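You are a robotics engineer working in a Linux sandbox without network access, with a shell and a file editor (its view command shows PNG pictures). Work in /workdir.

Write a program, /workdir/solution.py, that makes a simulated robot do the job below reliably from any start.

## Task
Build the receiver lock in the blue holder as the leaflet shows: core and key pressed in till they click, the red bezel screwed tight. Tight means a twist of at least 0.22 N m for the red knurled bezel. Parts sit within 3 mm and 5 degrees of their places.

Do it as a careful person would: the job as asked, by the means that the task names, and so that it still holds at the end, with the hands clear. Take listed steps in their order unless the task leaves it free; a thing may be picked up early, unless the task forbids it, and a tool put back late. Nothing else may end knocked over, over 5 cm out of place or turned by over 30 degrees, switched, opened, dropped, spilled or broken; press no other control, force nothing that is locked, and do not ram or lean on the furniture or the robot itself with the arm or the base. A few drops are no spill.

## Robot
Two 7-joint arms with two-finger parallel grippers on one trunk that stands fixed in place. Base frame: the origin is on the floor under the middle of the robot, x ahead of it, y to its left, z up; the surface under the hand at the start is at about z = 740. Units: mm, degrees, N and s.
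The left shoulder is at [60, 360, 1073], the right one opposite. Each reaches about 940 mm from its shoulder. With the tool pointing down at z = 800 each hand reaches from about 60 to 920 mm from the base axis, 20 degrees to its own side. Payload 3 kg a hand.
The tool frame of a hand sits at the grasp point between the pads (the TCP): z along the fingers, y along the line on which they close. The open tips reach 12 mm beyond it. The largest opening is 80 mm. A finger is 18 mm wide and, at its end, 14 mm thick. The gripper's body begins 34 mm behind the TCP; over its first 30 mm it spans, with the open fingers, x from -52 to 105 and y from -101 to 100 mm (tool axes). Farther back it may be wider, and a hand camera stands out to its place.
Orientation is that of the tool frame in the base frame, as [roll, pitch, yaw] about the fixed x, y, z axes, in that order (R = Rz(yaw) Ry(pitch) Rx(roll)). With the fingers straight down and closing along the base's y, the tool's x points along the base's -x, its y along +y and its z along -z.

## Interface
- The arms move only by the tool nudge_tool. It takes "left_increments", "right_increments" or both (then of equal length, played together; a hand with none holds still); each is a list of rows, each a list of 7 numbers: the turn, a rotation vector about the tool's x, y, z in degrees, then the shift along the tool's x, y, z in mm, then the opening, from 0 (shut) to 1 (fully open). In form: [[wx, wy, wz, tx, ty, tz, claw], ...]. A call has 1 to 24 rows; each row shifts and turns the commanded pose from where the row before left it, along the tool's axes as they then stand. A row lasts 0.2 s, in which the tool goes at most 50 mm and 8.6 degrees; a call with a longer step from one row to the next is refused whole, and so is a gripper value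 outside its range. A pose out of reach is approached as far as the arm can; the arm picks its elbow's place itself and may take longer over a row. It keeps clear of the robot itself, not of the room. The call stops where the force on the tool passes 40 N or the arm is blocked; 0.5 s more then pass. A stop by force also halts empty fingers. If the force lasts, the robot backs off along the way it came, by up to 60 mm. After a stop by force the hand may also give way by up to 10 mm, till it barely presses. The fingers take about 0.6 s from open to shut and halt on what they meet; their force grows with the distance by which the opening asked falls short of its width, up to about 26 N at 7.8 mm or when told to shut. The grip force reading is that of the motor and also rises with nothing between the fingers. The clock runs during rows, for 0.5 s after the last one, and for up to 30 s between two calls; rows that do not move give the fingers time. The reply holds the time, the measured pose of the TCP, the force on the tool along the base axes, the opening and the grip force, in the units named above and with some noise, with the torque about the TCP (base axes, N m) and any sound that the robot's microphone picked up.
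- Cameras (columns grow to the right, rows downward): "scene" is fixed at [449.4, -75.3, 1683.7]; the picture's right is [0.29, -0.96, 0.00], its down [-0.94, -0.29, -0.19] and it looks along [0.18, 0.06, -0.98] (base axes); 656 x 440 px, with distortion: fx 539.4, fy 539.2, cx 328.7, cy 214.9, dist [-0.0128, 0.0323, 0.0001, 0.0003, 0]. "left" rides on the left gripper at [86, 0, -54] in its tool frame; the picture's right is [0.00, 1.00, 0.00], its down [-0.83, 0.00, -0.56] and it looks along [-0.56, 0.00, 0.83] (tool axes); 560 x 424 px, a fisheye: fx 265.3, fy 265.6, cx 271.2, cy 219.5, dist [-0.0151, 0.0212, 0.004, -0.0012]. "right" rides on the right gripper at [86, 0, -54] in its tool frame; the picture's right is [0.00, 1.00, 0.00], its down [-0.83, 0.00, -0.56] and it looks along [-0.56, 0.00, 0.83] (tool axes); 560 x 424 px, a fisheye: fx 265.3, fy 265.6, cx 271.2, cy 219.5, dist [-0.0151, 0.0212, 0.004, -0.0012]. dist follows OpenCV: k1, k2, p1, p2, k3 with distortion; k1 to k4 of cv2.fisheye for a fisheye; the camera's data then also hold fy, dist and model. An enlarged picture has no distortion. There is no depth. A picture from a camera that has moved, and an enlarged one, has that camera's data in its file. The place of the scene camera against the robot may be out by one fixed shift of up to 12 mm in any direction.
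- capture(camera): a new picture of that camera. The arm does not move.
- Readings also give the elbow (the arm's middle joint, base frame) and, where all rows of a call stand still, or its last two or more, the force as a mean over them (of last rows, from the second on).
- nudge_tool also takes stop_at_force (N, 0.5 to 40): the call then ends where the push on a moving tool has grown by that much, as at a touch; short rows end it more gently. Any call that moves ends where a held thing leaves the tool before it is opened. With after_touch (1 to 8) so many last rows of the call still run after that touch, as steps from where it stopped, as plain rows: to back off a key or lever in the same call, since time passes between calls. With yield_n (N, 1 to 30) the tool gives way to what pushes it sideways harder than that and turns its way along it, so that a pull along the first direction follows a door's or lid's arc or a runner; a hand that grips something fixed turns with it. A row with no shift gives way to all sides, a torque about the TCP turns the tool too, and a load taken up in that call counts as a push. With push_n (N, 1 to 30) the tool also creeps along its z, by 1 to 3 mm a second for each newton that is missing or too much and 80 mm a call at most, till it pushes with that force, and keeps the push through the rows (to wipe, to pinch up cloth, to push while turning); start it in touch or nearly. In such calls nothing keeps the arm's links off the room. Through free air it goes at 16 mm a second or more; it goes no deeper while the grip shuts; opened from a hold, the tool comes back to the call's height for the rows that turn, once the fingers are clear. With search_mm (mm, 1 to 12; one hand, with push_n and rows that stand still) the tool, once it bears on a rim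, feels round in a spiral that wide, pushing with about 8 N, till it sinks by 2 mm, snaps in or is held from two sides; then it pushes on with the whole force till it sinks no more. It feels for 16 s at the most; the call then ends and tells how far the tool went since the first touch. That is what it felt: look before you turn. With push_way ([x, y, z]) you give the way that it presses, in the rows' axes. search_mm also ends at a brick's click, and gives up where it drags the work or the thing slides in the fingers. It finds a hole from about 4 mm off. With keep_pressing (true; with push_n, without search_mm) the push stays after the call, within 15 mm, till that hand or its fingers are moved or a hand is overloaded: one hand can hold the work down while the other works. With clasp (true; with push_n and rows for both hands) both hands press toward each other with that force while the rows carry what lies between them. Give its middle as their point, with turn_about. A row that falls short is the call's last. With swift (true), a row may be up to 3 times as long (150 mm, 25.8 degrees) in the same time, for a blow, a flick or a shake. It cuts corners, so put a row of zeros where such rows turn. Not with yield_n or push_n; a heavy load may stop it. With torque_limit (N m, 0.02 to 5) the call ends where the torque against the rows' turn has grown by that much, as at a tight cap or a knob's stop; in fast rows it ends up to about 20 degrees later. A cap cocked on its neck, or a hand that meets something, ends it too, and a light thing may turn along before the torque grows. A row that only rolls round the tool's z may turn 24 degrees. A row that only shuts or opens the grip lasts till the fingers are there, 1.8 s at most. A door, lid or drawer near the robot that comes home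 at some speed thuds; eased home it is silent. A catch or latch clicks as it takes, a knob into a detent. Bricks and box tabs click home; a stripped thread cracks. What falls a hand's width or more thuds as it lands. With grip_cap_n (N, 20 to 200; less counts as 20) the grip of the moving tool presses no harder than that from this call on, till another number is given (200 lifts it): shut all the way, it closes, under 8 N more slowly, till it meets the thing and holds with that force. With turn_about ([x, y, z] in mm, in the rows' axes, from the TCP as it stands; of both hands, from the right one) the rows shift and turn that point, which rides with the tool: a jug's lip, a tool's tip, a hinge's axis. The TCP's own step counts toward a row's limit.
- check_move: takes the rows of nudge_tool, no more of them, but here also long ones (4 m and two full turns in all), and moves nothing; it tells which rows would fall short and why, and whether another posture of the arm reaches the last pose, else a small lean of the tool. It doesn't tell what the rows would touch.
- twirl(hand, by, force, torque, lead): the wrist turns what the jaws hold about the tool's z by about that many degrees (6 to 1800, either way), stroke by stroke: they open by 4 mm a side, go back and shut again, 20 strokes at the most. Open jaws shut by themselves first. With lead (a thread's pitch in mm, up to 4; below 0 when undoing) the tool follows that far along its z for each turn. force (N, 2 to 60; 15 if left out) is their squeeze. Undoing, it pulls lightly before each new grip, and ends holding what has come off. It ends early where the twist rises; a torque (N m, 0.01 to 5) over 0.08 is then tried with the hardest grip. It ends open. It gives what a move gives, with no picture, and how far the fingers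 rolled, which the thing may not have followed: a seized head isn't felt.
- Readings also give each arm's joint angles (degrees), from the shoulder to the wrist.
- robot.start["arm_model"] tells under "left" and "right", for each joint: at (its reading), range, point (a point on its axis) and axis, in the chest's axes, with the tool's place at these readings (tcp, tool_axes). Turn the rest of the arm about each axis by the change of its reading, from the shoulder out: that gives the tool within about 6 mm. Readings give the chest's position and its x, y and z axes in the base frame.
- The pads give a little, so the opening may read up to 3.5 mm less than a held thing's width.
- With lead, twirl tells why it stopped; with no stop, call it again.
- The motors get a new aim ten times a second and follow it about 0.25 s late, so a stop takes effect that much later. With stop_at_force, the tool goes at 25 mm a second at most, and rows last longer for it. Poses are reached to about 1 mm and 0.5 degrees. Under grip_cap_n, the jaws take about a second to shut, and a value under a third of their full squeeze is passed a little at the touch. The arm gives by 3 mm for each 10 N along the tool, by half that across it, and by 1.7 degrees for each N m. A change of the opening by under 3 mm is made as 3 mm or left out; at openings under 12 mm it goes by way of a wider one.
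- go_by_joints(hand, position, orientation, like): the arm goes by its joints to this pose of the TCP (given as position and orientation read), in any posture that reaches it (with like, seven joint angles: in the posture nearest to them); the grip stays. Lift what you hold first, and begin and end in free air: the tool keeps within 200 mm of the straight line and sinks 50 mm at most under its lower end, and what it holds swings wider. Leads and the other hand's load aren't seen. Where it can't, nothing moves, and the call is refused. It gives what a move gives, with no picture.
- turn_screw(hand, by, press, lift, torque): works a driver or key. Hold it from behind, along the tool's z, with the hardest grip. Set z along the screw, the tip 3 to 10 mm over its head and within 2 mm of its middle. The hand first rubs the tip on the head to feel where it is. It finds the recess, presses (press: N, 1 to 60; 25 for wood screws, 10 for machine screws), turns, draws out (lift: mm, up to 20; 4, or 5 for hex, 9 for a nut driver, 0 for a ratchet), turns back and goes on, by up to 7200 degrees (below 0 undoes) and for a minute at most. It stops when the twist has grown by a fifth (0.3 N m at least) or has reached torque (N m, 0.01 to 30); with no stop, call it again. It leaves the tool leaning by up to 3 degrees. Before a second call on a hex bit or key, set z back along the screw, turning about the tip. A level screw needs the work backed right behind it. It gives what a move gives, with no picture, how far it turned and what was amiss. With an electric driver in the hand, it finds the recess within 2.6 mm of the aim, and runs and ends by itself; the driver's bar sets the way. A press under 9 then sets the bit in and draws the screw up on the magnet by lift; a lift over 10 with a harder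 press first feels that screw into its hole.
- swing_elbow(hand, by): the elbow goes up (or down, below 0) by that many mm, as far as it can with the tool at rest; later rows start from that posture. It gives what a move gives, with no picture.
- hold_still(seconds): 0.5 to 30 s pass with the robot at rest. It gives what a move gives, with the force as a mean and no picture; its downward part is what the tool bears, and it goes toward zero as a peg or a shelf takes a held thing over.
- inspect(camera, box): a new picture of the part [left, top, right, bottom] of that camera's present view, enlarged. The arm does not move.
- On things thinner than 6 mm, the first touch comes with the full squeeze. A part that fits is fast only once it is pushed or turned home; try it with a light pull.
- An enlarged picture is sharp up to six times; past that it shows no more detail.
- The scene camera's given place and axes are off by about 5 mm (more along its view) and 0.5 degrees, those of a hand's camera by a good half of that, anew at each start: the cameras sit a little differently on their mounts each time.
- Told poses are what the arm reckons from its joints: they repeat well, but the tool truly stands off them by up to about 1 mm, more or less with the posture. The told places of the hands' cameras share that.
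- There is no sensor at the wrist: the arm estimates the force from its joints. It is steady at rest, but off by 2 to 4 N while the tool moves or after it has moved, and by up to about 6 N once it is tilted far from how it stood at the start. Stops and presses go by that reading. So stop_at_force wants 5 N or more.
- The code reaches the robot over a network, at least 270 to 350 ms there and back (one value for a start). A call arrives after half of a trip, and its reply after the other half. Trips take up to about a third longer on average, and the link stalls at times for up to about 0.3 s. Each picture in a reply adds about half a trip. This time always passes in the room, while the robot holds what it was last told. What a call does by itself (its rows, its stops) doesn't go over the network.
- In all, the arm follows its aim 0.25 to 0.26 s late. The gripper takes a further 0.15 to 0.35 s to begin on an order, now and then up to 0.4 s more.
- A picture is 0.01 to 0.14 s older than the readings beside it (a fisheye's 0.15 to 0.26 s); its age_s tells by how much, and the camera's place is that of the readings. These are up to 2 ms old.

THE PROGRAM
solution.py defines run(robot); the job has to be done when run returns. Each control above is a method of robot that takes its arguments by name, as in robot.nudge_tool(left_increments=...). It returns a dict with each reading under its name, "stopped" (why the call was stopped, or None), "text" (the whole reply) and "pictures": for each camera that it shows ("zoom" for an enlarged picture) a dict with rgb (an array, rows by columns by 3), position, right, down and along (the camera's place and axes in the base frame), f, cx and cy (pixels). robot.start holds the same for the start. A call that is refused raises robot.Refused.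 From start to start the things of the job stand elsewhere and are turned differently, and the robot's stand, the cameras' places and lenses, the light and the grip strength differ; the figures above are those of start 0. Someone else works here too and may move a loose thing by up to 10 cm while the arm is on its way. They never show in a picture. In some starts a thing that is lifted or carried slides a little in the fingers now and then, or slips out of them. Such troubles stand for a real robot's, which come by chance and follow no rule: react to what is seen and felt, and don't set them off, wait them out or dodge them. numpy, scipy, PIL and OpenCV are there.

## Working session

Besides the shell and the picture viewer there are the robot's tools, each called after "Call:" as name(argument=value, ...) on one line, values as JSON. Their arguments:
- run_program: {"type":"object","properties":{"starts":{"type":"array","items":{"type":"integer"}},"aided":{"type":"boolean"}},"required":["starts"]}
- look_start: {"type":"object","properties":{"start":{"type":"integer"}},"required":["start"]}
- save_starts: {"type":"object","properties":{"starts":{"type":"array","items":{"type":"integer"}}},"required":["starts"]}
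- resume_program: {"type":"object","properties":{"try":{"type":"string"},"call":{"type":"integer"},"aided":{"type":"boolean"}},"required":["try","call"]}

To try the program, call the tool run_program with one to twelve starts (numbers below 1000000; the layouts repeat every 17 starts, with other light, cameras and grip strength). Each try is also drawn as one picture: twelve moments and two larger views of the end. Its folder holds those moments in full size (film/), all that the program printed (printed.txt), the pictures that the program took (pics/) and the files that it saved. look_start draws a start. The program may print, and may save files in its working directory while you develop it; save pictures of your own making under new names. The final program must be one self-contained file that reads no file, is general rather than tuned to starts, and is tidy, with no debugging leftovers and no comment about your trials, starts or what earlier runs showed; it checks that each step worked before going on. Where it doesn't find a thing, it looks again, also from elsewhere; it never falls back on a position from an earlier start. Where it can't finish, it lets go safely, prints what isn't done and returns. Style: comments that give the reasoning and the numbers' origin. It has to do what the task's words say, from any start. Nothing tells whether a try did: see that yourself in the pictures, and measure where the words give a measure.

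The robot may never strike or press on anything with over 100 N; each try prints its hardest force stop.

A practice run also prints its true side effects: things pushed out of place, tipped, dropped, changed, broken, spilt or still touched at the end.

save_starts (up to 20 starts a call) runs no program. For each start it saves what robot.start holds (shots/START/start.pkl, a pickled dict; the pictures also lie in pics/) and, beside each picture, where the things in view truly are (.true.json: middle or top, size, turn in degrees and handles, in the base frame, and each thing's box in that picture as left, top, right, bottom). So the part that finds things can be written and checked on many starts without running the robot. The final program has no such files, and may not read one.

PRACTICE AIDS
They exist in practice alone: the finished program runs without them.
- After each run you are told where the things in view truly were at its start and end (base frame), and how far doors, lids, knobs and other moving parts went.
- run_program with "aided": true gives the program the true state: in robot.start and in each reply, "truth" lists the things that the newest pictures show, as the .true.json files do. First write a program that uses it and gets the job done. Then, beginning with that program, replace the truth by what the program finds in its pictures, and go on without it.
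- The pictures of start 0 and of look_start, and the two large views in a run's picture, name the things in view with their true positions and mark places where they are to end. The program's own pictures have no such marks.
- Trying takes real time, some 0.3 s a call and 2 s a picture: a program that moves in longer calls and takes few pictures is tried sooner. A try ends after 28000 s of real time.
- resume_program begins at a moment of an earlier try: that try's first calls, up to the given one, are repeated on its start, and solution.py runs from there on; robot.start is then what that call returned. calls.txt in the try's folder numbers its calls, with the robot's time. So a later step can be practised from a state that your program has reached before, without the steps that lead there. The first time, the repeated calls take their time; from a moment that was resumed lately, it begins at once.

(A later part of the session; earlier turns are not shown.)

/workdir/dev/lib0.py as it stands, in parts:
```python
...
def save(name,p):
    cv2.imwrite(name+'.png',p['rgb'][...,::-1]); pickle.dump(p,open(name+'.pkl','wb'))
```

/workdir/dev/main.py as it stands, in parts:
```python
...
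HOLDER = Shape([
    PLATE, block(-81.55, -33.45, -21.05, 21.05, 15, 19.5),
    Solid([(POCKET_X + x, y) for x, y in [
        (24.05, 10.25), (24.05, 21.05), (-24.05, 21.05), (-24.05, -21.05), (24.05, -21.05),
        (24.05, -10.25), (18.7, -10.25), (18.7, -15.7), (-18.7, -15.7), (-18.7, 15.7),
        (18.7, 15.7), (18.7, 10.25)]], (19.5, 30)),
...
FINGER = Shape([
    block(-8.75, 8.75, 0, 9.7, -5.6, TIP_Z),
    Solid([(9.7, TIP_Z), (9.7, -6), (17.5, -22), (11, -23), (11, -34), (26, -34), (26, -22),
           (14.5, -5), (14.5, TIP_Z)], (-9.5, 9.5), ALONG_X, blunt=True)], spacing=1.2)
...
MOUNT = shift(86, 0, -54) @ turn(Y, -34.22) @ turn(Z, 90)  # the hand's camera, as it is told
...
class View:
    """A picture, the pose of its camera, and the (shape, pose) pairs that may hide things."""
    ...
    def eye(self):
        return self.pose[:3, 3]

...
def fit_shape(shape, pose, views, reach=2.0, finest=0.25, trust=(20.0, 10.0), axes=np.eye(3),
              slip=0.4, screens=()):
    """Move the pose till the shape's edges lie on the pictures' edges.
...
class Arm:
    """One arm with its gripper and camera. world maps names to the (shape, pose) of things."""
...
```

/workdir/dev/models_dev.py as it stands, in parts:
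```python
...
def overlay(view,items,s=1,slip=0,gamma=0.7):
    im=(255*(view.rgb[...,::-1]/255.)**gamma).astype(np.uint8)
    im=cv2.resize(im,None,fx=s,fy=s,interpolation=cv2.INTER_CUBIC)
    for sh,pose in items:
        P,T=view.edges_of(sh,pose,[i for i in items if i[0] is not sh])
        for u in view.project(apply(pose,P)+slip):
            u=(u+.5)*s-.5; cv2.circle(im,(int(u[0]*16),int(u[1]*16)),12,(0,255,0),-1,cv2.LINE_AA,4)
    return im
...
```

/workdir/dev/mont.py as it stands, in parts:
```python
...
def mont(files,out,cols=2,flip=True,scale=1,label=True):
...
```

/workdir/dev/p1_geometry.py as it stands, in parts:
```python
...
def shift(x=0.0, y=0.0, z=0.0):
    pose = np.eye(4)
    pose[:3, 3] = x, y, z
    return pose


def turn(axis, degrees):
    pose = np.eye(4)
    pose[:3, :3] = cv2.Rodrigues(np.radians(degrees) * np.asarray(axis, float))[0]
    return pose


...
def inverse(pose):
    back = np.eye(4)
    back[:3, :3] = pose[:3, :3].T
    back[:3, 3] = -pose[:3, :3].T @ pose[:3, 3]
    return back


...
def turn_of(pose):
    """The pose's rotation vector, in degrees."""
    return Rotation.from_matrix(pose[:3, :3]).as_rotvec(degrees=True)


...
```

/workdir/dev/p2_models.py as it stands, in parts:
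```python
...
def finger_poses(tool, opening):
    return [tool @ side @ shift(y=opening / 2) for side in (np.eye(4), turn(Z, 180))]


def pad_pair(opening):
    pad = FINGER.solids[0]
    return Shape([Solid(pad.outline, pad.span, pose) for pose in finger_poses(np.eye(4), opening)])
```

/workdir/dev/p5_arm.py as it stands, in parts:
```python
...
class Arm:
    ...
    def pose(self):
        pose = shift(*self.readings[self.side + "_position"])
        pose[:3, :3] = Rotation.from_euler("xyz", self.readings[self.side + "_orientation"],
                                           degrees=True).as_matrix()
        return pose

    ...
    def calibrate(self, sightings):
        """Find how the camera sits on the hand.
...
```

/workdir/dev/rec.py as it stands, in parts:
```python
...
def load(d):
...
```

```bash
cd /workdir && cat solution.py && cat dev/models_dev.py dev/rec.py dev/mont.py dev/meas.py dev/t1.py dev/build.py && cat runs/009_start5/out.txt runs/009_start8/out.txt; ls runs/009_start5 runs/009_start5/pics | head -100
```

```text
import sys,time,pickle; sys.path.insert(0,'/workdir/dev')
from models_dev import *
from rec import Rec,quiet
def run(robot):
    quiet(); robot=Rec(robot); t0=time.time()
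    T={t['name'].split()[-1]:t for t in robot.start['truth']}
    world={}; rd=dict(robot.start)
    for n in ('holder','board'): world[n]=(SHAPES[n],shift(*T[n]['centre'][:2],740)@turn(Z,T[n]['yaw']))
    B=T['board']['centre']
    world['leaflet']=(LEAFLET,shift(B[0]+244,B[1]-200,740)@turn(Z,-90))
    for n in ('shell','key'): world[n]=(Shape([block(-30,30,-30,30,-30,30)],3),shift(*T[n]['centre']))
    L,R=Arm(robot,'left',world,rd),Arm(robot,'right',world,rd); L.other,R.other=R,L
    out={}
    def keep(n,v): out.setdefault(n,[]).append((v.lens,v.tool,rd['left_opening'])); print(n,rd['time_s'],time.time()-t0)
    R.park()
    H=np.array(T['holder']['centre'])
    for d,s in ((260,-Z),(200,[.5,0,-.8]),(330,[.5,0,-.8]),(220,[0,-.6,-.8]),(220,[.3,.5,-.8])):
        L.face(H,d,s); keep('holder',L.photograph(H,100))
    L.face(np.array([500,100,740]),300)
    for w in (80,40,0):
        L.set_opening(w); keep('pads',L.photograph(apply(L.pose,[0,0,3]),w/2+18))
    L.set_opening(80)
    for s in (-Z,[.6,0,-.8],[0,-.6,-.8]):
        L.face(np.array(B),330,s); keep('board',L.photograph(np.array(B),150))
    keep('leaflet',L.photograph(np.array([B[0]+200,B[1]-150,850]),300))
    for n in ('shell','pin','plunger','barrel','core','boot','bezel','key'):
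        P=np.array(T[n]['centre'])
        for s in (-Z,[.75,0,-.65],[.2,-.7,-.65],[.2,.7,-.65]):
            try: L.face(P,175,s); keep(n,L.photograph(P,SHAPES[n].radius+3))
            except Trouble as e: print(n,s,e)
    pickle.dump((T,out),open('data.pkl','wb'))
import sys; sys.path.insert(0,'/workdir/dev')
from main import *
ACROSS=frame(Y,Z,X)
def holder(p):
    c=p['c']
    def vee(x): return Solid([(-p['vw'],p['h']),(p['vw'],p['h']),(p['vw'],p['vt']),(p['vi'],p['vt']),(0,p['vb']),(-p['vi'],p['vt']),(-p['vw'],p['vt'])],(x-p['vd'],x+p['vd']),ACROSS)
    a,b,A,B,g=p['a'],p['b'],p['A'],p['B'],p['g']
    return Shape([block(-p['L'],p['L'],-p['W'],p['W'],0,p['h'],1.5,blunt=True),block(c-A,c+A,-B,B,p['h'],p['fl']),
      Solid([(c+A,g),(c+A,B),(c-A,B),(c-A,-B),(c+A,-B),(c+A,-g),(c+a,-g),(c+a,-b),(c-a,-b),(c-a,b),(c+a,b),(c+a,g)],(p['fl'],p['top'])),
      vee(p['v1']),vee(p['v2']),block(p['v2']+p['vd'],p['r1'],-p['rw'],p['rw'],p['h'],p['rt'])],1.5)
HP=dict(L=102.5,W=45,h=14,c=-57.5,a=19,b=16,A=24,B=21,g=10.5,fl=20,top=30,v1=2.5,v2=47.5,vd=3,vw=15,vi=12.5,vt=32,vb=19.5,r1=100.5,rw=7,rt=18)
def overlay(view,items,s=1,slip=0,gamma=0.7):
    im=(255*(view.rgb[...,::-1]/255.)**gamma).astype(np.uint8)
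    im=cv2.resize(im,None,fx=s,fy=s,interpolation=cv2.INTER_CUBIC)
    for sh,pose in items:
        P,T=view.edges_of(sh,pose,[i for i in items if i[0] is not sh])
        for u in view.project(apply(pose,P)+slip):
            u=(u+.5)*s-.5; cv2.circle(im,(int(u[0]*16),int(u[1]*16)),12,(0,255,0),-1,cv2.LINE_AA,4)
    return im
def fit_dims(build,par,free,obs,rounds=4,width=(0.8,0.5,0.3,0.25,0.25,0.25),trust=(20,10),slip=0.4):
    """obs: list of [pose,views]; alternates pose fits with a joint step over the dimensions"""
    par=dict(par)
    for it in range(rounds):
        sh=build(par); w=width[min(it,len(width)-1)]
        sh2={k:build({**par,k:par[k]+0.05}) for k in free}
        H=np.eye(len(free))/1.0**2; g=np.zeros(len(free)); shares=[]
        for o in obs:
            f=fit_shape(sh,o[0],o[1],reach=max(w,1.0),finest=w,trust=trust,slip=slip); o[0]=f.pose; shares.append(f.share)
            n=len(o[1]); Js=[];rs=[];ws=[]
            for i,v in enumerate(o[1]):
                P,T=v.edges_of(sh,f.pose); W=apply(f.pose,P)
                ways,gap,mer,ln=v.match(W+f.slips[i],T@f.pose[:3,:3].T,w)
                J=np.zeros((len(P),len(free)+6+3*n)); wl=ways@f.pose[:3,:3]
                from scipy.spatial import cKDTree
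                eye=apply(inverse(f.pose),v.eye)
                def alle(s):
                    out=[s_.edges(sh.spacing)[:,:6] for s_ in s.solids]
                    r,z,dr,dz,nr,nz=s.flanks.T
                    cosine=(r-nz*(eye[2]-z)/nr)/max(math.hypot(eye[0],eye[1]),1e-6)
                    for side in (-1,1):
                        a=math.atan2(eye[1],eye[0])+side*np.arccos(np.clip(cosine,-1,1)); c,s_=np.cos(a),np.sin(a)
                        out.append(np.stack([r*c,r*s_,z,dr*c,dr*s_,dz],1))
                    return np.vstack(out)
                for j,k in enumerate(free):
                    s=sh2[k]
                    if not hasattr(s,'cache'): s.cache=np.vstack([s_.edges(sh.spacing)[:,:6] for s_ in s.solids])
                    out=[s.cache]
                    r,z,dr,dz,nr,nz=s.flanks.T
                    cosine=(r-nz*(eye[2]-z)/nr)/max(math.hypot(eye[0],eye[1]),1e-6)
                    for side in (-1,1):
                        a=math.atan2(eye[1],eye[0])+side*np.arccos(np.clip(cosine,-1,1)); c,s_=np.cos(a),np.sin(a)
                        out.append(np.stack([r*c,r*s_,z,dr*c,dr*s_,dz],1))
                    E=np.vstack(out); _,ix=cKDTree(np.hstack([E[:,:3],3*E[:,3:]])).query(np.hstack([P,3*T]))
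                    d=E[ix,:3]-P; tm=unit(E[ix,3:]+T); d-=tm*(d*tm).sum(1,keepdims=True)
                    J[:,j]=np.clip((d*wl).sum(1)/0.05,-1.5,1.5)
                m=len(free); J[:,m:m+3]=np.cross(W-apply(f.pose,sh.middle),ways); J[:,m+3:m+6]=ways; J[:,m+6+3*i:m+9+3*i]=ways
                Js.append(J);rs.append(gap);ws.append(mer*ln/(1+(gap/(0.7*w))**2)/w**2)
            J=np.vstack(Js);r=np.concatenate(rs);ww=np.concatenate(ws)
            A=J.T@(J*ww[:,None]);b=J.T@(ww*r);m=len(free)
            A[m:,m:]+=np.diag([10]*3+[1/np.max(trust[1])**2]*3+[1/slip**2]*(3*n)); b[m+6:]-=f.slips.ravel()/slip**2
            K=A[:m,m:]@np.linalg.inv(A[m:,m:]); H+=A[:m,:m]-K@A[m:,:m]; g+=b[:m]-K@b[m:]
        d=np.linalg.solve(H,g)
        for k,x in zip(free,d): par[k]=round(float(par[k]+np.clip(1.3*x,-1,1)),2)
        print(it,np.round(np.mean(shares),3),{k:par[k] for k in free})
    return par

SHAPES=dict(holder=HOLDER,board=BOARD,leaflet=LEAFLET,shell=SHELL,pin=PIN,plunger=PLUNGER,barrel=BARREL,core=CORE,boot=BOOT,bezel=BEZEL,key=KEY)
import pickle,os,copy,time
class Rec:
    """records every call and reply (without pixels) for offline work"""
    def __init__(s,robot):
        s._r=robot; s.start=robot.start; s.Refused=robot.Refused; s._f=open('log.pkl','wb'); s._put('start',{},robot.start); s.t0=time.time()
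    def _put(s,n,k,o):
        import cv2
        if isinstance(o,dict):
            o=dict(o); o['pictures']={c:{**p,'rgb':cv2.imencode('.jpg',p['rgb'],[1,97,cv2.IMWRITE_JPEG_SAMPLING_FACTOR,cv2.IMWRITE_JPEG_SAMPLING_FACTOR_444])[1]} for c,p in o.get('pictures',{}).items()}
        pickle.dump((n,k,o),s._f); s._f.flush()
    def __getattr__(s,n):
        f=getattr(s._r,n)
        def g(**k):
            try: o=f(**k)
            except s.Refused as e: s._put(n,k,str(e)); raise
            s._put(n,k,o); return o
        return g
def load(d):
    import cv2
    out=[];f=open(os.path.join(d,'log.pkl'),'rb')
    while True:
        try: n,k,o=pickle.load(f)
        except EOFError: return out
        if isinstance(o,dict):
            for p in o['pictures'].values(): p['rgb']=cv2.imdecode(p['rgb'],1)
        out.append((n,k,o))
def quiet():
    import sys,numpy as np
    np.set_printoptions(precision=2,suppress=True,linewidth=160)
    sys.stdout=open('out.txt','w',buffering=1)
import sys,cv2,numpy as np
def mont(files,out,cols=2,flip=True,scale=1,label=True):
    ims=[]
    for f in files:
        im=cv2.imread(f) if isinstance(f,str) else f
        if flip: im=im[::-1,::-1].copy()
        if scale!=1: im=cv2.resize(im,None,fx=scale,fy=scale,interpolation=cv2.INTER_AREA if scale<1 else cv2.INTER_CUBIC)
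        if label and isinstance(f,str): cv2.putText(im,f.split('/')[-1][:-4],(4,14),0,0.5,(0,255,255),1)
        ims.append(im)
    H=max(i.shape[0] for i in ims);W=max(i.shape[1] for i in ims)
    rows=(len(ims)+cols-1)//cols
    M=np.zeros((rows*H,cols*W,3),np.uint8)
    for k,i in enumerate(ims): M[k//cols*H:k//cols*H+i.shape[0],k%cols*W:k%cols*W+i.shape[1]]=i
    cv2.imwrite(out,M)
if __name__=='__main__':
    mont(sys.argv[4:],sys.argv[1],int(sys.argv[2]),scale=float(sys.argv[3]))
import sys; sys.path.insert(0,'/workdir/dev')
from lib0 import *
def rect(p,O,ex,ey,xr,yr,s,step=5):
    """picture rectified onto a plane with a dot grid; ey up"""
    a=np.arange(xr[0],xr[1],1/s);b=np.arange(yr[1],yr[0],-1/s)
    A,B=np.meshgrid(a,b);Q=np.array(O)+A[...,None]*np.array(ex)+B[...,None]*np.array(ey)
    uv=project(p,Q).astype(np.float32)
    im=cv2.remap(p['rgb'][...,::-1].copy(),uv[...,0],uv[...,1],cv2.INTER_CUBIC)
    im=(255*(im/255.)**0.7).astype(np.uint8)
    for v in range(-400,400,step):
        x=int(round((v-xr[0])*s));y=int(round((yr[1]-v)*s))
        for w in range(-400,400,step):
            cv2.circle(im,(x,int(round((yr[1]-w)*s))),1,(0,0,255),-1)
        cv2.putText(im,str(v),(x-8,12),0,0.33,(0,255,0),1);cv2.putText(im,str(v),(0,y+3),0,0.33,(0,255,0),1)
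    return im
from models_dev import *
from rec import load
from scipy.optimize import least_squares
np.set_printoptions(precision=2,suppress=True,linewidth=150)
L=load('runs/007_start6')
MOUNT=frame(Y,[-.8269,0,-.5624],[-.5624,0,.8269],[86,0,-54]);MOUNT[:3,:3]=Rotation.from_matrix(MOUNT[:3,:3]).as_matrix()
V=[]
for n,k,o in L:
    if isinstance(o,dict) and 'left_position' in o: st=o
    if n=='inspect':
        v=View(o['pictures']['zoom'],camera_pose(o['pictures']['zoom']));h=k['camera']
        T=shift(*st[h+'_position']);T[:3,:3]=Rotation.from_euler('xyz',st[h+'_orientation'],degrees=True).as_matrix()
        v.tool=T@MOUNT; v.mix=v.pose.copy(); v.mix[:3,3]=T[:3,3]+(v.pose@inverse(MOUNT))[:3,:3]@MOUNT[:3,3]; V.append(v)
V=V[:12]+V[15:26]
HP.update(v1=2.0,v2=46.3,r1=99.4,rt=18.9,fl=19.5)
sh=holder(HP)
p0=shift(622,-81,740)@turn(Z,-17)
obs=[[fit_shape(sh,p0,[v],reach=5,finest=0.5,trust=(0.5,3)).pose,[v]] for v in V]
par=fit_dims(holder,HP,[k for k in HP if k not in('L','h','W','c','r1')],obs,rounds=4,width=(0.8,0.6,0.5,0.5))
sh=holder(par)
F=[fit_shape(sh,o[0],o[1],reach=1,finest=0.5,slip=0.01) for o in obs]
def log(T): return np.concatenate([np.radians(turn_of(T)),T[:3,3]])
for name,idx in (('right',range(12)),('left',range(12,23))):
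  for mode in ('pose','mix'):
    def res(x,raw=False):
        H=p0@twist(x[6:12]);out=[]
        for i in idx:
            M=inverse(V[i].pose)@F[i].pose@shift(*sh.middle); M[:3,3]*=1+x[12]
            P=getattr(V[i],mode)@twist(x[:6])@M; Q=H@shift(*sh.middle)
            r=np.concatenate([np.radians(turn_of(P@inverse(Q))),P[:3,3]-Q[:3,3]])
            C=np.linalg.inv(F[i].weight)*4+np.diag([np.radians(.08)**2]*3+[.2**2]*3)
            out.append(r*([57.3]*3+[1]*3) if raw else np.linalg.cholesky(np.linalg.inv(C)).T@r)
        return np.array(out) if raw else np.concatenate(out)
    s=least_squares(res,np.zeros(13),x_scale=[.01]*3+[1]*3+[.01]*3+[1]*3+[.01])
    print(name,mode,s.cost,'mount',np.degrees(s.x[:3]),s.x[3:6],'holder',np.degrees(s.x[6:9]),s.x[9:12],'scale',s.x[12]*100, res(s.x,True).std(0))
    if name=='right': print(res(s.x,True))
"""joins the pieces into dev/main.py"""
import glob
parts=[open(f).read().strip('\n') for f in sorted(glob.glob('/workdir/dev/p[0-9]*_*.py'))]
open('/workdir/dev/main.py','w').write('\n\n\n'.join(parts)+'\n')
holder 7.0 5.298149108886719
holder 9.4 7.111510276794434
holder 11.9 8.962873697280884
holder 17.1 12.5276460647583
holder 25.5 17.781484365463257
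pads 31.9 22.370274305343628
pads 34.4 24.633305072784424
pads 37.0 26.884288787841797
board 42.0 30.444881200790405
board 47.4 34.34475827217102
board 51.1 37.210140228271484
leaflet 51.1 38.05440139770508
shell 54.2 40.244282960891724
shell 57.6 42.72182273864746
shell 61.3 45.54790258407593
shell 68.8 50.225696325302124
pin 71.5 52.49199175834656
pin 75.6 55.69277882575989
pin 81.5 59.54560446739197
pin 87.5 63.447924852371216
plunger 90.6 65.72470998764038
plunger 94.7 68.81664943695068
plunger 100.3 72.5511212348938
plunger 108.8 78.028156042099
barrel 112.2 80.79944586753845
barrel 120.4 86.2927794456482
barrel 125.1 89.34967708587646
barrel 132.5 94.28585386276245
core 136.7 97.06482791900635
core 142.4 101.2347526550293
core 146.2 103.80064797401428
core 152.5 108.145254611969
boot 155.5 110.68723917007446
boot 159.6 113.42013001441956
boot 163.4 115.97798609733582
boot 167.1 118.44438600540161
bezel 169.6 120.2750563621521
bezel 172.4 122.36354112625122
bezel 178.5 125.89856624603271
bezel 183.2 128.98883938789368
key 185.3 130.7245433330536
key 188.2 132.71799516677856
key 193.3 136.1844620704651
key 198.0 139.52422213554382
holder 5.9 4.948568105697632
holder 8.3 6.840009450912476
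holder 10.7 8.701603651046753
holder 15.9 12.418932676315308
holder 21.6 16.720820426940918
pads 27.1 20.878077268600464
pads 29.4 22.683387279510498
pads 31.7 24.663511037826538
board 36.8 28.530623197555542
board 40.0 30.853646755218506
board 45.3 34.62969994544983
leaflet 45.3 35.47453284263611
shell 48.9 37.86774563789368
shell 52.9 41.13614010810852
shell 56.6 43.91399955749512
shell 64.1 49.095059394836426
pin 66.6 51.288413286209106
pin 71.2 54.98472881317139
pin 75.8 58.28294920921326
pin 82.2 62.62720775604248
plunger 92.7 69.19640350341797
plunger 99.1 73.39459729194641
plunger 103.6 76.36562824249268
plunger 111.0 81.19857120513916
barrel 116.2 84.54985857009888
barrel 121.3 87.90074729919434
barrel 125.7 90.79276442527771
barrel 131.0 94.41723299026489
core 134.4 97.15932059288025
core 138.7 100.16531467437744
core 143.6 103.4734616279602
core 148.7 107.10581612586975
boot 152.0 109.88342070579529
boot 155.3 112.5455412864685
boot 159.8 115.49864101409912
boot 163.8 118.14287042617798
bezel 166.3 119.96294784545898
bezel 169.5 122.30896854400635
bezel 174.2 125.53890585899353
bezel 178.2 128.26456117630005
key 180.5 130.0623335838318
key 183.3 132.04910469055176
key 188.5 135.61244654655457
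key 193.4 138.69952511787415
runs/009_start5:
calls.txt
data.pkl
film
film.png
log.pkl
out.txt
pics
printed.txt
solution.py

runs/009_start5/pics:
000_left.json
000_left.png
000_right.json
000_right.png
000_scene.json
000_scene.png
004_zoom.json
004_zoom.png
006_zoom.json
006_zoom.png
008_zoom.json
008_zoom.png
011_zoom.json
011_zoom.png
016_zoom.json
016_zoom.png
020_zoom.json
020_zoom.png
022_zoom.json
022_zoom.png
025_zoom.json
025_zoom.png
028_zoom.json
028_zoom.png
031_zoom.json
031_zoom.png
034_zoom.json
034_zoom.png
035_zoom.json
035_zoom.png
038_zoom.json
038_zoom.png
040_zoom.json
040_zoom.png
043_zoom.json
043_zoom.png
047_zoom.json
047_zoom.png
049_zoom.json
049_zoom.png
052_zoom.json
052_zoom.png
055_zoom.json
055_zoom.png
058_zoom.json
058_zoom.png
060_zoom.json
060_zoom.png
063_zoom.json
063_zoom.png
066_zoom.json
066_zoom.png
070_zoom.json
070_zoom.png
072_zoom.json
072_zoom.png
077_zoom.json
077_zoom.png
080_zoom.json
080_zoom.png
084_zoom.json
084_zoom.png
086_zoom.json
086_zoom.png
089_zoom.json
089_zoom.png
091_zoom.json
091_zoom.png
094_zoom.json
094_zoom.png
096_zoom.json
096_zoom.png
098_zoom.json
098_zoom.png
101_zoom.json
101_zoom.png
103_zoom.json
103_zoom.png
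105_zoom.json
105_zoom.png
108_zoom.json
108_zoom.png
110_zoom.json
110_zoom.png
113_zoom.json
113_zoom.png
115_zoom.json
115_zoom.png
```

View /workdir/start0/pics/000_scene.png

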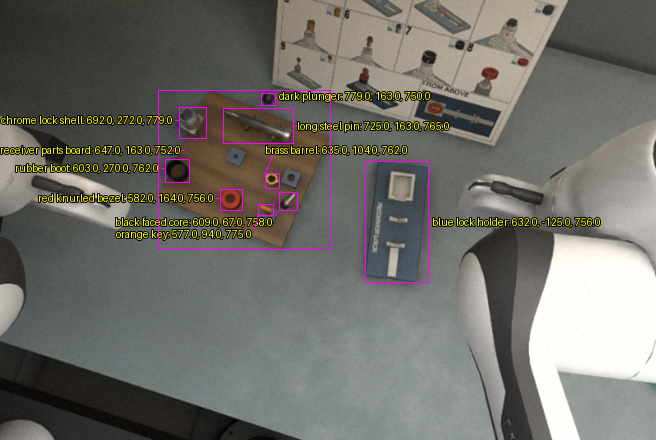

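```bash
cd /workdir && mkdir -p tmp && cat > dev/t2.py <<'EOF'
from models_dev import *
import pickle
from mont import mont
for s in (5,8):
    T,out=pickle.load(open(f'runs/009_start{s}/data.pkl','rb'))
    for n,t in T.items(): print(s,n,{k:v for k,v in t.items() if k not in('name','box')})
    ims=[]
    for n in ('shell','pin','plunger','barrel','core','boot','bezel','key'):
        for p,tool,o in out[n]:
            ims.append((255*(p['rgb'][...,::-1]/255.)**0.7).astype(np.uint8))
    mont(ims,f'tmp/parts{s}.png',8,flip=True,scale=0.42)
EOF
python3 dev/build.py; python3 dev/t2.py
```

```text
5 holder {'centre': [655.0, -177.0, 756.0], 'size': [205.0, 90.0, 32.0], 'yaw': -11.0, 'tilt': 0, 'foot_top_z': [740.0, 772.0]}
5 shell {'centre': [758.0, 286.0, 755.0], 'size': [36.0, 30.0, 60.0], 'yaw': -178.0, 'tilt': 90, 'foot_top_z': [740.0, 770.0]}
5 pin {'centre': [793.0, 112.0, 765.0], 'size': [24.0, 24.0, 130.0], 'yaw': 2.0, 'tilt': 90, 'foot_top_z': [753.0, 777.0]}
5 plunger {'centre': [770.0, -42.0, 750.0], 'size': [20.0, 20.0, 19.0], 'yaw': 3.0, 'tilt': 90, 'foot_top_z': [738.0, 761.0]}
5 barrel {'centre': [819.0, -35.0, 753.0], 'size': [19.0, 25.0, 26.0], 'yaw': -47.0, 'tilt': 0, 'foot_top_z': [740.0, 766.0]}
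5 boot {'centre': [650.0, 175.0, 762.0], 'size': [35.0, 35.0, 26.0], 'yaw': -90.0, 'tilt': 0, 'foot_top_z': [749.0, 775.0]}
5 core {'centre': [758.0, 154.0, 758.0], 'size': [19.0, 19.0, 32.0], 'yaw': 28.0, 'tilt': 80, 'foot_top_z': [746.0, 770.0]}
5 bezel {'centre': [686.0, 80.0, 756.0], 'size': [35.0, 35.0, 15.0], 'yaw': -16.0, 'tilt': 0, 'foot_top_z': [749.0, 764.0]}
5 key {'centre': [651.0, 30.0, 775.0], 'size': [24.0, 6.0, 53.0], 'yaw': -90.0, 'tilt': 3, 'foot_top_z': [749.0, 802.0]}
5 board {'centre': [715.0, 105.0, 752.0], 'size': [240.0, 220.0, 24.0], 'yaw': -90.0, 'tilt': 0, 'foot_top_z': [740.0, 764.0]}
8 holder {'centre': [606.0, -201.0, 756.0], 'size': [205.0, 90.0, 32.0], 'yaw': -73.0, 'tilt': 0, 'foot_top_z': [740.0, 772.0]}
8 shell {'centre': [744.0, 163.0, 779.0], 'size': [36.0, 30.0, 60.0], 'yaw': -21.0, 'tilt': 0, 'foot_top_z': [749.0, 809.0]}
8 pin {'centre': [743.0, 62.0, 765.0], 'size': [24.0, 24.0, 130.0], 'yaw': 1.0, 'tilt': 90, 'foot_top_z': [753.0, 777.0]}
8 plunger {'centre': [767.0, -106.0, 750.0], 'size': [20.0, 20.0, 19.0], 'yaw': -125.0, 'tilt': 180, 'foot_top_z': [740.0, 759.0]}
8 barrel {'centre': [608.0, 208.0, 750.0], 'size': [19.0, 25.0, 26.0], 'yaw': -1.0, 'tilt': 90, 'foot_top_z': [738.0, 762.0]}
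8 boot {'centre': [668.0, 144.0, 762.0], 'size': [35.0, 35.0, 26.0], 'yaw': -117.0, 'tilt': 0, 'foot_top_z': [749.0, 775.0]}
8 core {'centre': [699.0, -58.0, 757.0], 'size': [19.0, 19.0, 32.0], 'yaw': -95.0, 'tilt': 74, 'foot_top_z': [744.0, 771.0]}
8 bezel {'centre': [604.0, 62.0, 756.0], 'size': [35.0, 35.0, 15.0], 'yaw': -14.0, 'tilt': 0, 'foot_top_z': [749.0, 764.0]}
8 key {'centre': [601.0, -20.0, 775.0], 'size': [24.0, 6.0, 53.0], 'yaw': -90.0, 'tilt': 3, 'foot_top_z': [749.0, 802.0]}
8 board {'centre': [665.0, 55.0, 752.0], 'size': [240.0, 220.0, 24.0], 'yaw': -90.0, 'tilt': 0, 'foot_top_z': [740.0, 764.0]}
8 leaflet {'centre': [919.0, -183.0, 873.0], 'size': [420.0, 193.0, 265.0], 'yaw': -90.0, 'tilt': 0, 'foot_top_z': [740.0, 1005.0]}
```

View /workdir/tmp/parts5.png

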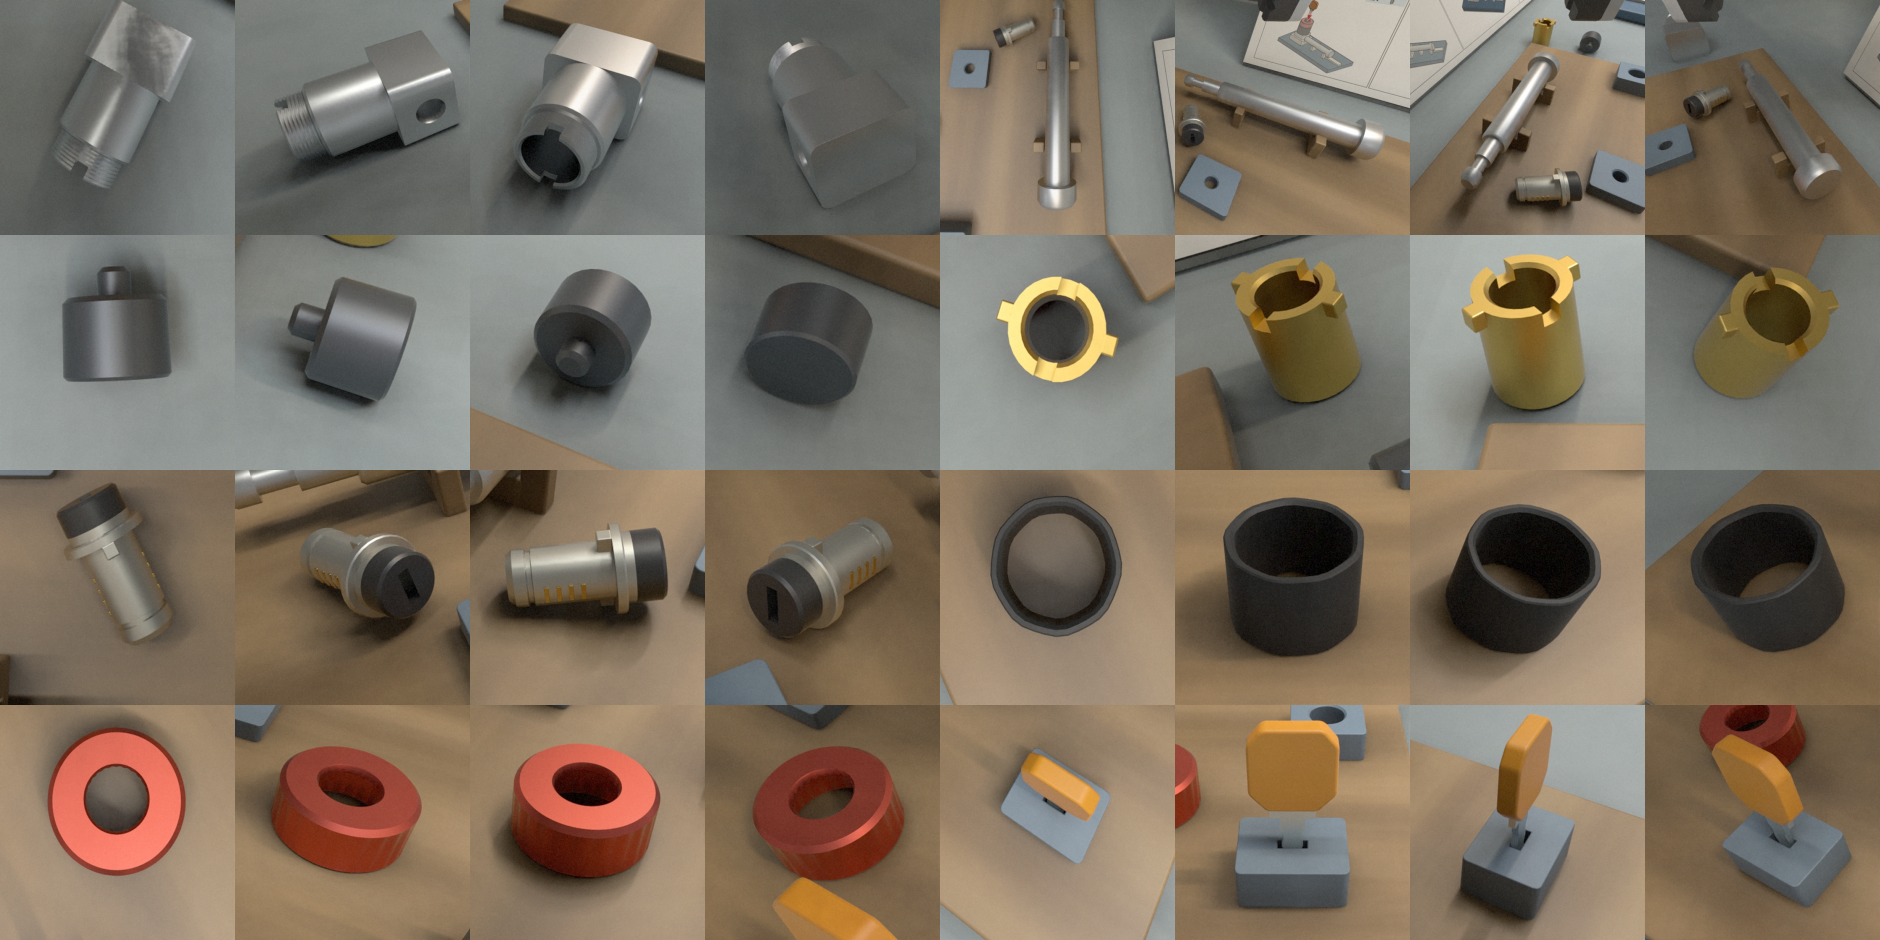

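View /workdir/tmp/parts8.png

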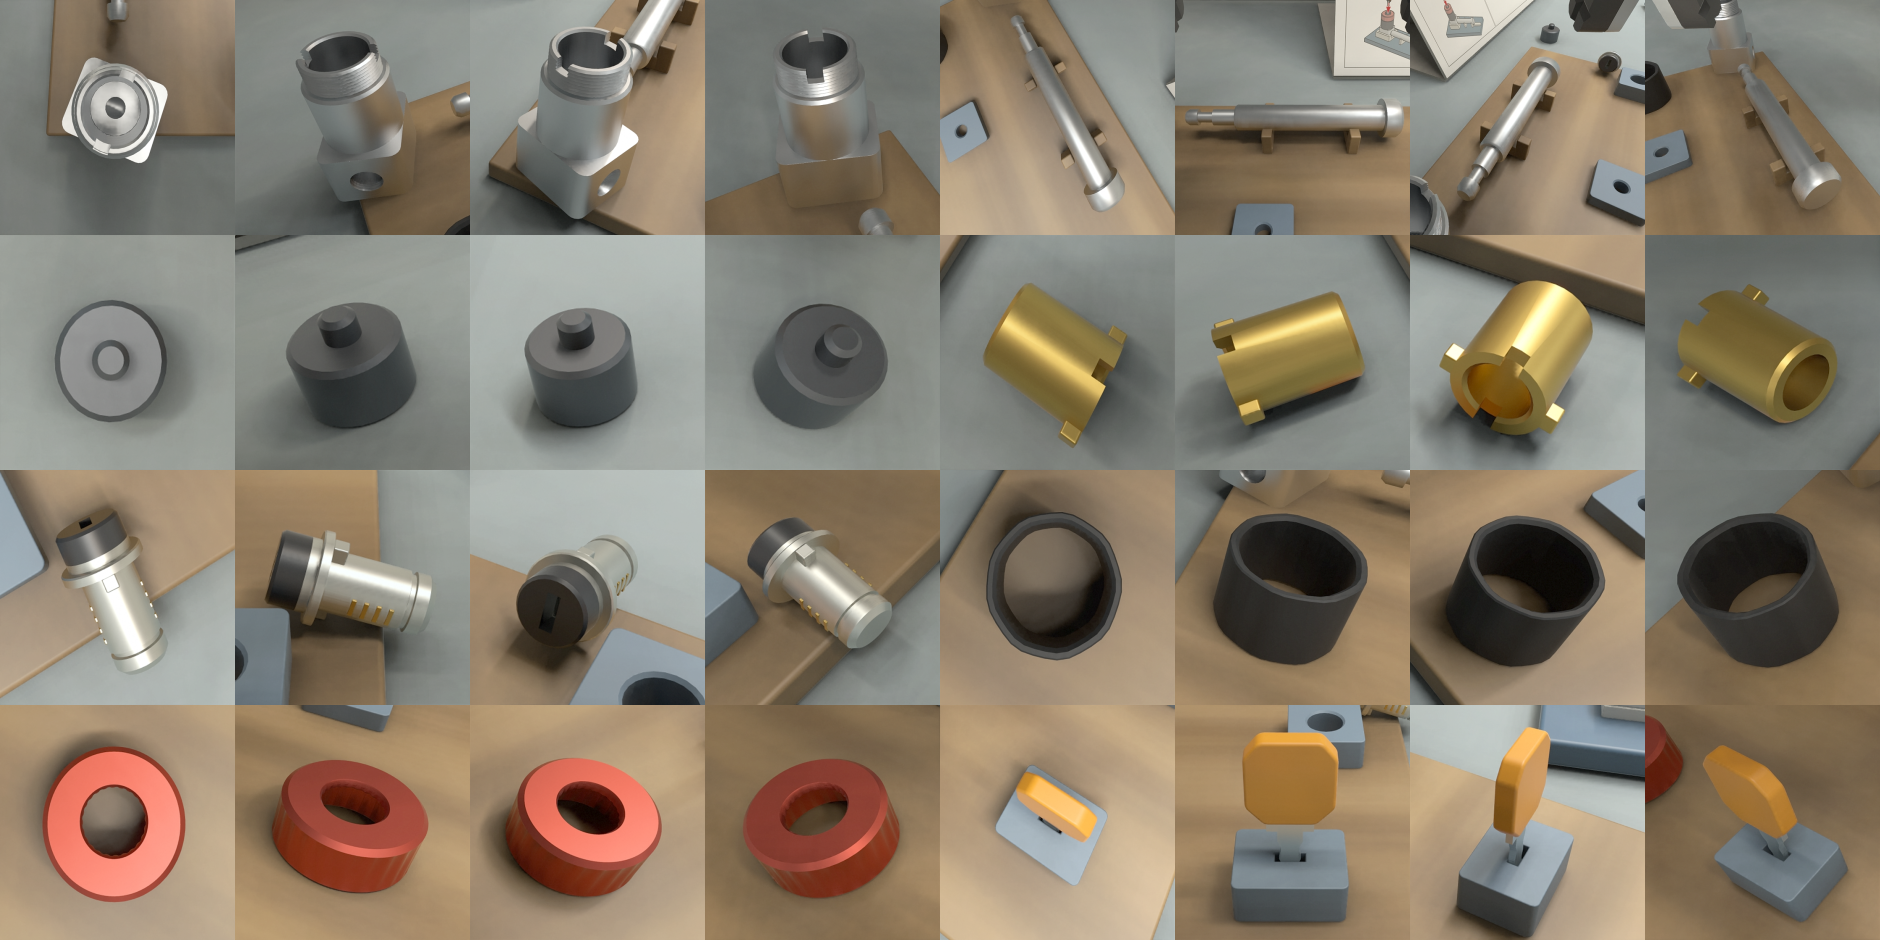

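```bash
cd /workdir && cat > dev/t3.py <<'EOF'
from models_dev import *
import pickle,time
from mont import mont
np.set_printoptions(precision=2,suppress=True,linewidth=160)
class Fake: pass
def views(out,n,mount):
    r=[]
    for p,tool,o in out[n]:
        v=View(p,tool@mount,[(FINGER,q) for q in finger_poses(tool,o)]); v.tool=tool; v.o=o; r.append(v)
    return r
if __name__=='__main__':
  for s in (5,8):
    T,out=pickle.load(open(f'runs/009_start{s}/data.pkl','rb'))
    print({k:v for k,v in out['pads'][0][0].items() if k!='rgb'})
    ims=[];S=[]
    for v in views(out,'pads',MOUNT):
        v.screens=[]
        sh=pad_pair(v.o); f=fit_shape(sh,v.tool,[v],reach=4,finest=0.3,trust=(0.3,3),slip=0.01)
        d=inverse(v.tool)@f.pose
        print(v.o,f.share,turn_of(d),d[:3,3]); ims.append(overlay(v,[(sh,f.pose)])); S.append((sh,f,v,np.eye(4)))
    for v in views(out,'holder',MOUNT):
        best=None
        for c in ([T['holder']['centre'][:2]]+([[677,-239]] if s==5 else [])):
            f=fit_shape(HOLDER,shift(*c,740)@turn(Z,T['holder']['yaw']),[v],reach=6,finest=0.5,trust=(2,5),slip=0.01)
            if best is None or f.score>best.score: best=f
        f=best
        print(f.share,turn_of(f.pose),f.pose[:3,3]); ims.append(overlay(v,[(HOLDER,f.pose)])); S.append((HOLDER,f,v,None))
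    mont(ims,f'tmp/cal{s}.png',4,scale=0.8)
    a=Fake(); H=Arm.calibrate(a,S); d=inverse(MOUNT)@a.mount; print('mount',turn_of(d),d[:3,3],'holder',turn_of(H),H[:3,3])
    for sh,f,v,pl in S:
        seen=v.tool@a.mount@inverse(v.pose)@f.pose; d=inverse(H if pl is None else v.tool)@seen; print(turn_of(d),d[:3,3])
    np.save(f'tmp/mount{s}.npy',a.mount)
EOF
python3 dev/t3.py
```

```text
{'position': array([ 500.4,   99.9, 1040.4]), 'right': array([ 0.5 , -0.87, -0.  ]), 'down': array([-0.8 , -0.46,  0.38]), 'along': array([-0.33, -0.19, -0.92]), 'f': 383.9, 'cx': 280.4, 'cy': 96.2, 'age_s': 0.173}
80.1 0.35204113801219866 [ 0.07 -0.02 -0.04] [-2.47 -0.29 -1.88]
40.0 0.39738756496983774 [ 0.01 -0.06 -0.02] [-2.8  -0.28 -1.8 ]
0.0 0.19385391476660427 [-0.01  0.01 -0.  ] [-2.16 -1.56 -2.16]
0.7119935991607731 [ -1.08  -0.32 -10.86] [ 656.95 -175.18  741.39]
0.7362590851281515 [ -0.05  -0.37 -10.95] [ 657.11 -176.52  741.78]
0.5080977389296278 [  0.95  -2.98 -11.3 ] [ 655.65 -176.23  743.86]
0.40084906929266356 [ -3.38   0.07 -11.41] [ 654.95 -179.63  742.28]
0.6297185380999131 [  1.03   0.01 -10.94] [ 653.81 -174.25  741.42]
mount [ 0.09  0.16 -0.07] [ 0.03 -2.97  0.16] holder [  0.2   -0.42 -10.92] [ 654.71 -177.01  739.74]
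[-0.02  0.07 -0.19] [-0.02  0.05  0.05]
[-0.08  0.03 -0.17] [-0.35  0.05  0.14]
[-0.1   0.1  -0.15] [ 0.29 -1.23 -0.22]
[-1.32  0.11  0.19] [ 0.26 -0.51  0.38]
[-0.24  0.15  0.12] [-0.   -0.3   0.02]
[ 1.01 -2.35 -0.23] [-1.75 -0.07  1.96]
[-3.5   0.16 -0.31] [-0.14 -0.73 -0.04]
[0.66 0.52 0.13] [-0.21  0.32 -0.36]
{'position': array([ 498.8,  100. , 1038.8]), 'right': array([-0.51,  0.86, -0.  ]), 'down': array([0.8 , 0.47, 0.38]), 'along': array([ 0.33,  0.19, -0.93]), 'f': 383.9, 'cx': 280.4, 'cy': 96.2, 'age_s': 0.22}
80.1 0.38170919115969076 [-0.15 -0.03  0.1 ] [ 2.76  0.15 -2.48]
40.0 0.43410050229355873 [-0.14  0.    0.06] [ 2.87  0.29 -2.54]
0.0 0.28103995117700054 [-0.07  0.03  0.03] [-4.76 -0.19  1.19]
0.7418770211356281 [ -0.29   0.07 -73.15] [ 604.35 -203.3   742.73]
0.8089072142354992 [  0.26  -0.31 -73.07] [ 603.69 -202.74  742.57]
0.801382559930375 [  0.32  -0.42 -73.16] [ 604.04 -202.7   742.95]
0.6503889265912793 [  0.05  -0.45 -73.13] [ 604.99 -198.76  742.62]
0.762168448804494 [  0.03   0.05 -73.03] [ 604.16 -203.83  742.7 ]
mount [ 0.08 -0.01 -0.11] [-0.22  0.9   3.67] holder [  0.05  -0.32 -73.04] [ 606.05 -201.69  740.  ]
[-0.08  0.05  0.01] [ 0.02 -0.    0.16]
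[-0.07  0.08 -0.03] [0.13 0.13 0.11]
[ 0.01  0.11 -0.06] [-7.5  -0.33  3.85]
[-0.5   0.   -0.01] [ 0.13 -0.4  -0.31]
[0.09 0.04 0.06] [ 0.03  0.07 -0.02]
[ 0.19 -0.01 -0.03] [0.16 0.34 0.31]
[-0.02 -0.04  0.  ] [-0.47  0.18  0.02]
[-0.24  0.16  0.1 ] [-0.05 -0.37  0.01]
```

View /workdir/tmp/cal8.png

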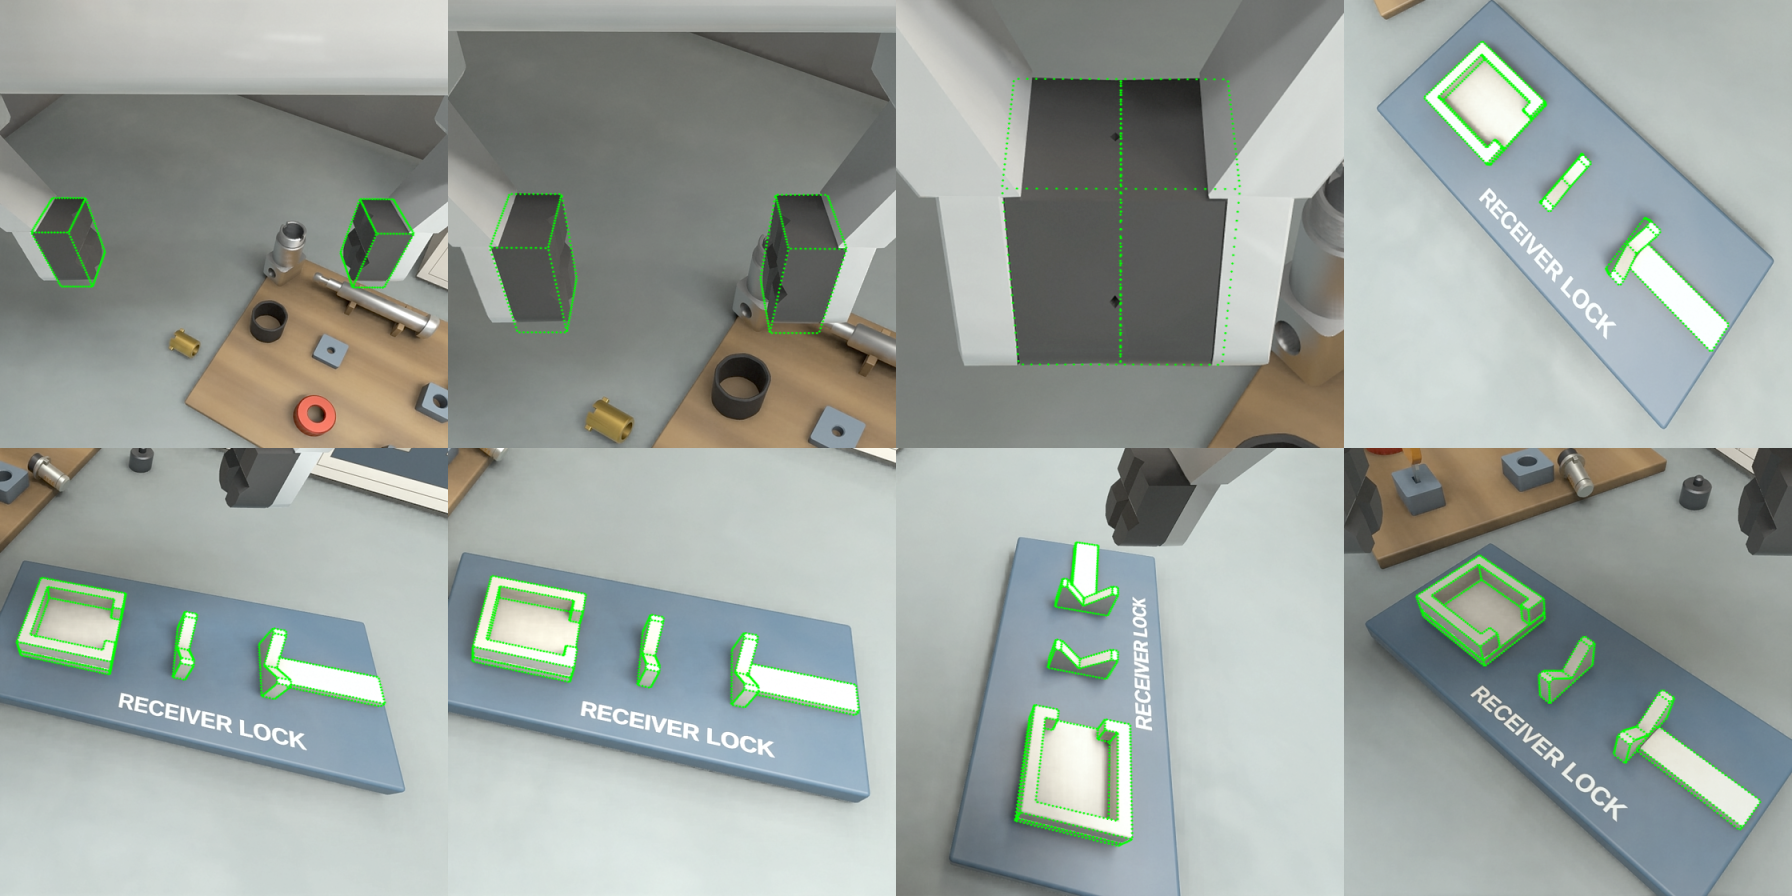

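```bash
cd /workdir && cat > dev/t4.py <<'EOF'
from t3 import *
ims=[]
for s in (8,5):
    T,out=pickle.load(open(f'runs/009_start{s}/data.pkl','rb'))
    p=out['pads'][1][0]['rgb'][...,::-1]; g=lambda a:(255*(a/255.)**0.55).astype(np.uint8)
    ims.append(cv2.resize(g(p[110:350,0:200]),None,fx=3,fy=3,interpolation=cv2.INTER_CUBIC))
    ims.append(cv2.resize(g(p[110:350,360:560]),None,fx=3,fy=3,interpolation=cv2.INTER_CUBIC))
    p=out['holder'][3][0]['rgb'][...,::-1]
    ims.append(cv2.resize(g(p[400:560,120:320]),None,fx=3,fy=3,interpolation=cv2.INTER_CUBIC))
mont(ims,'tmp/a.png',3)
EOF
python3 dev/t4.py
```

```text
(no output)
```

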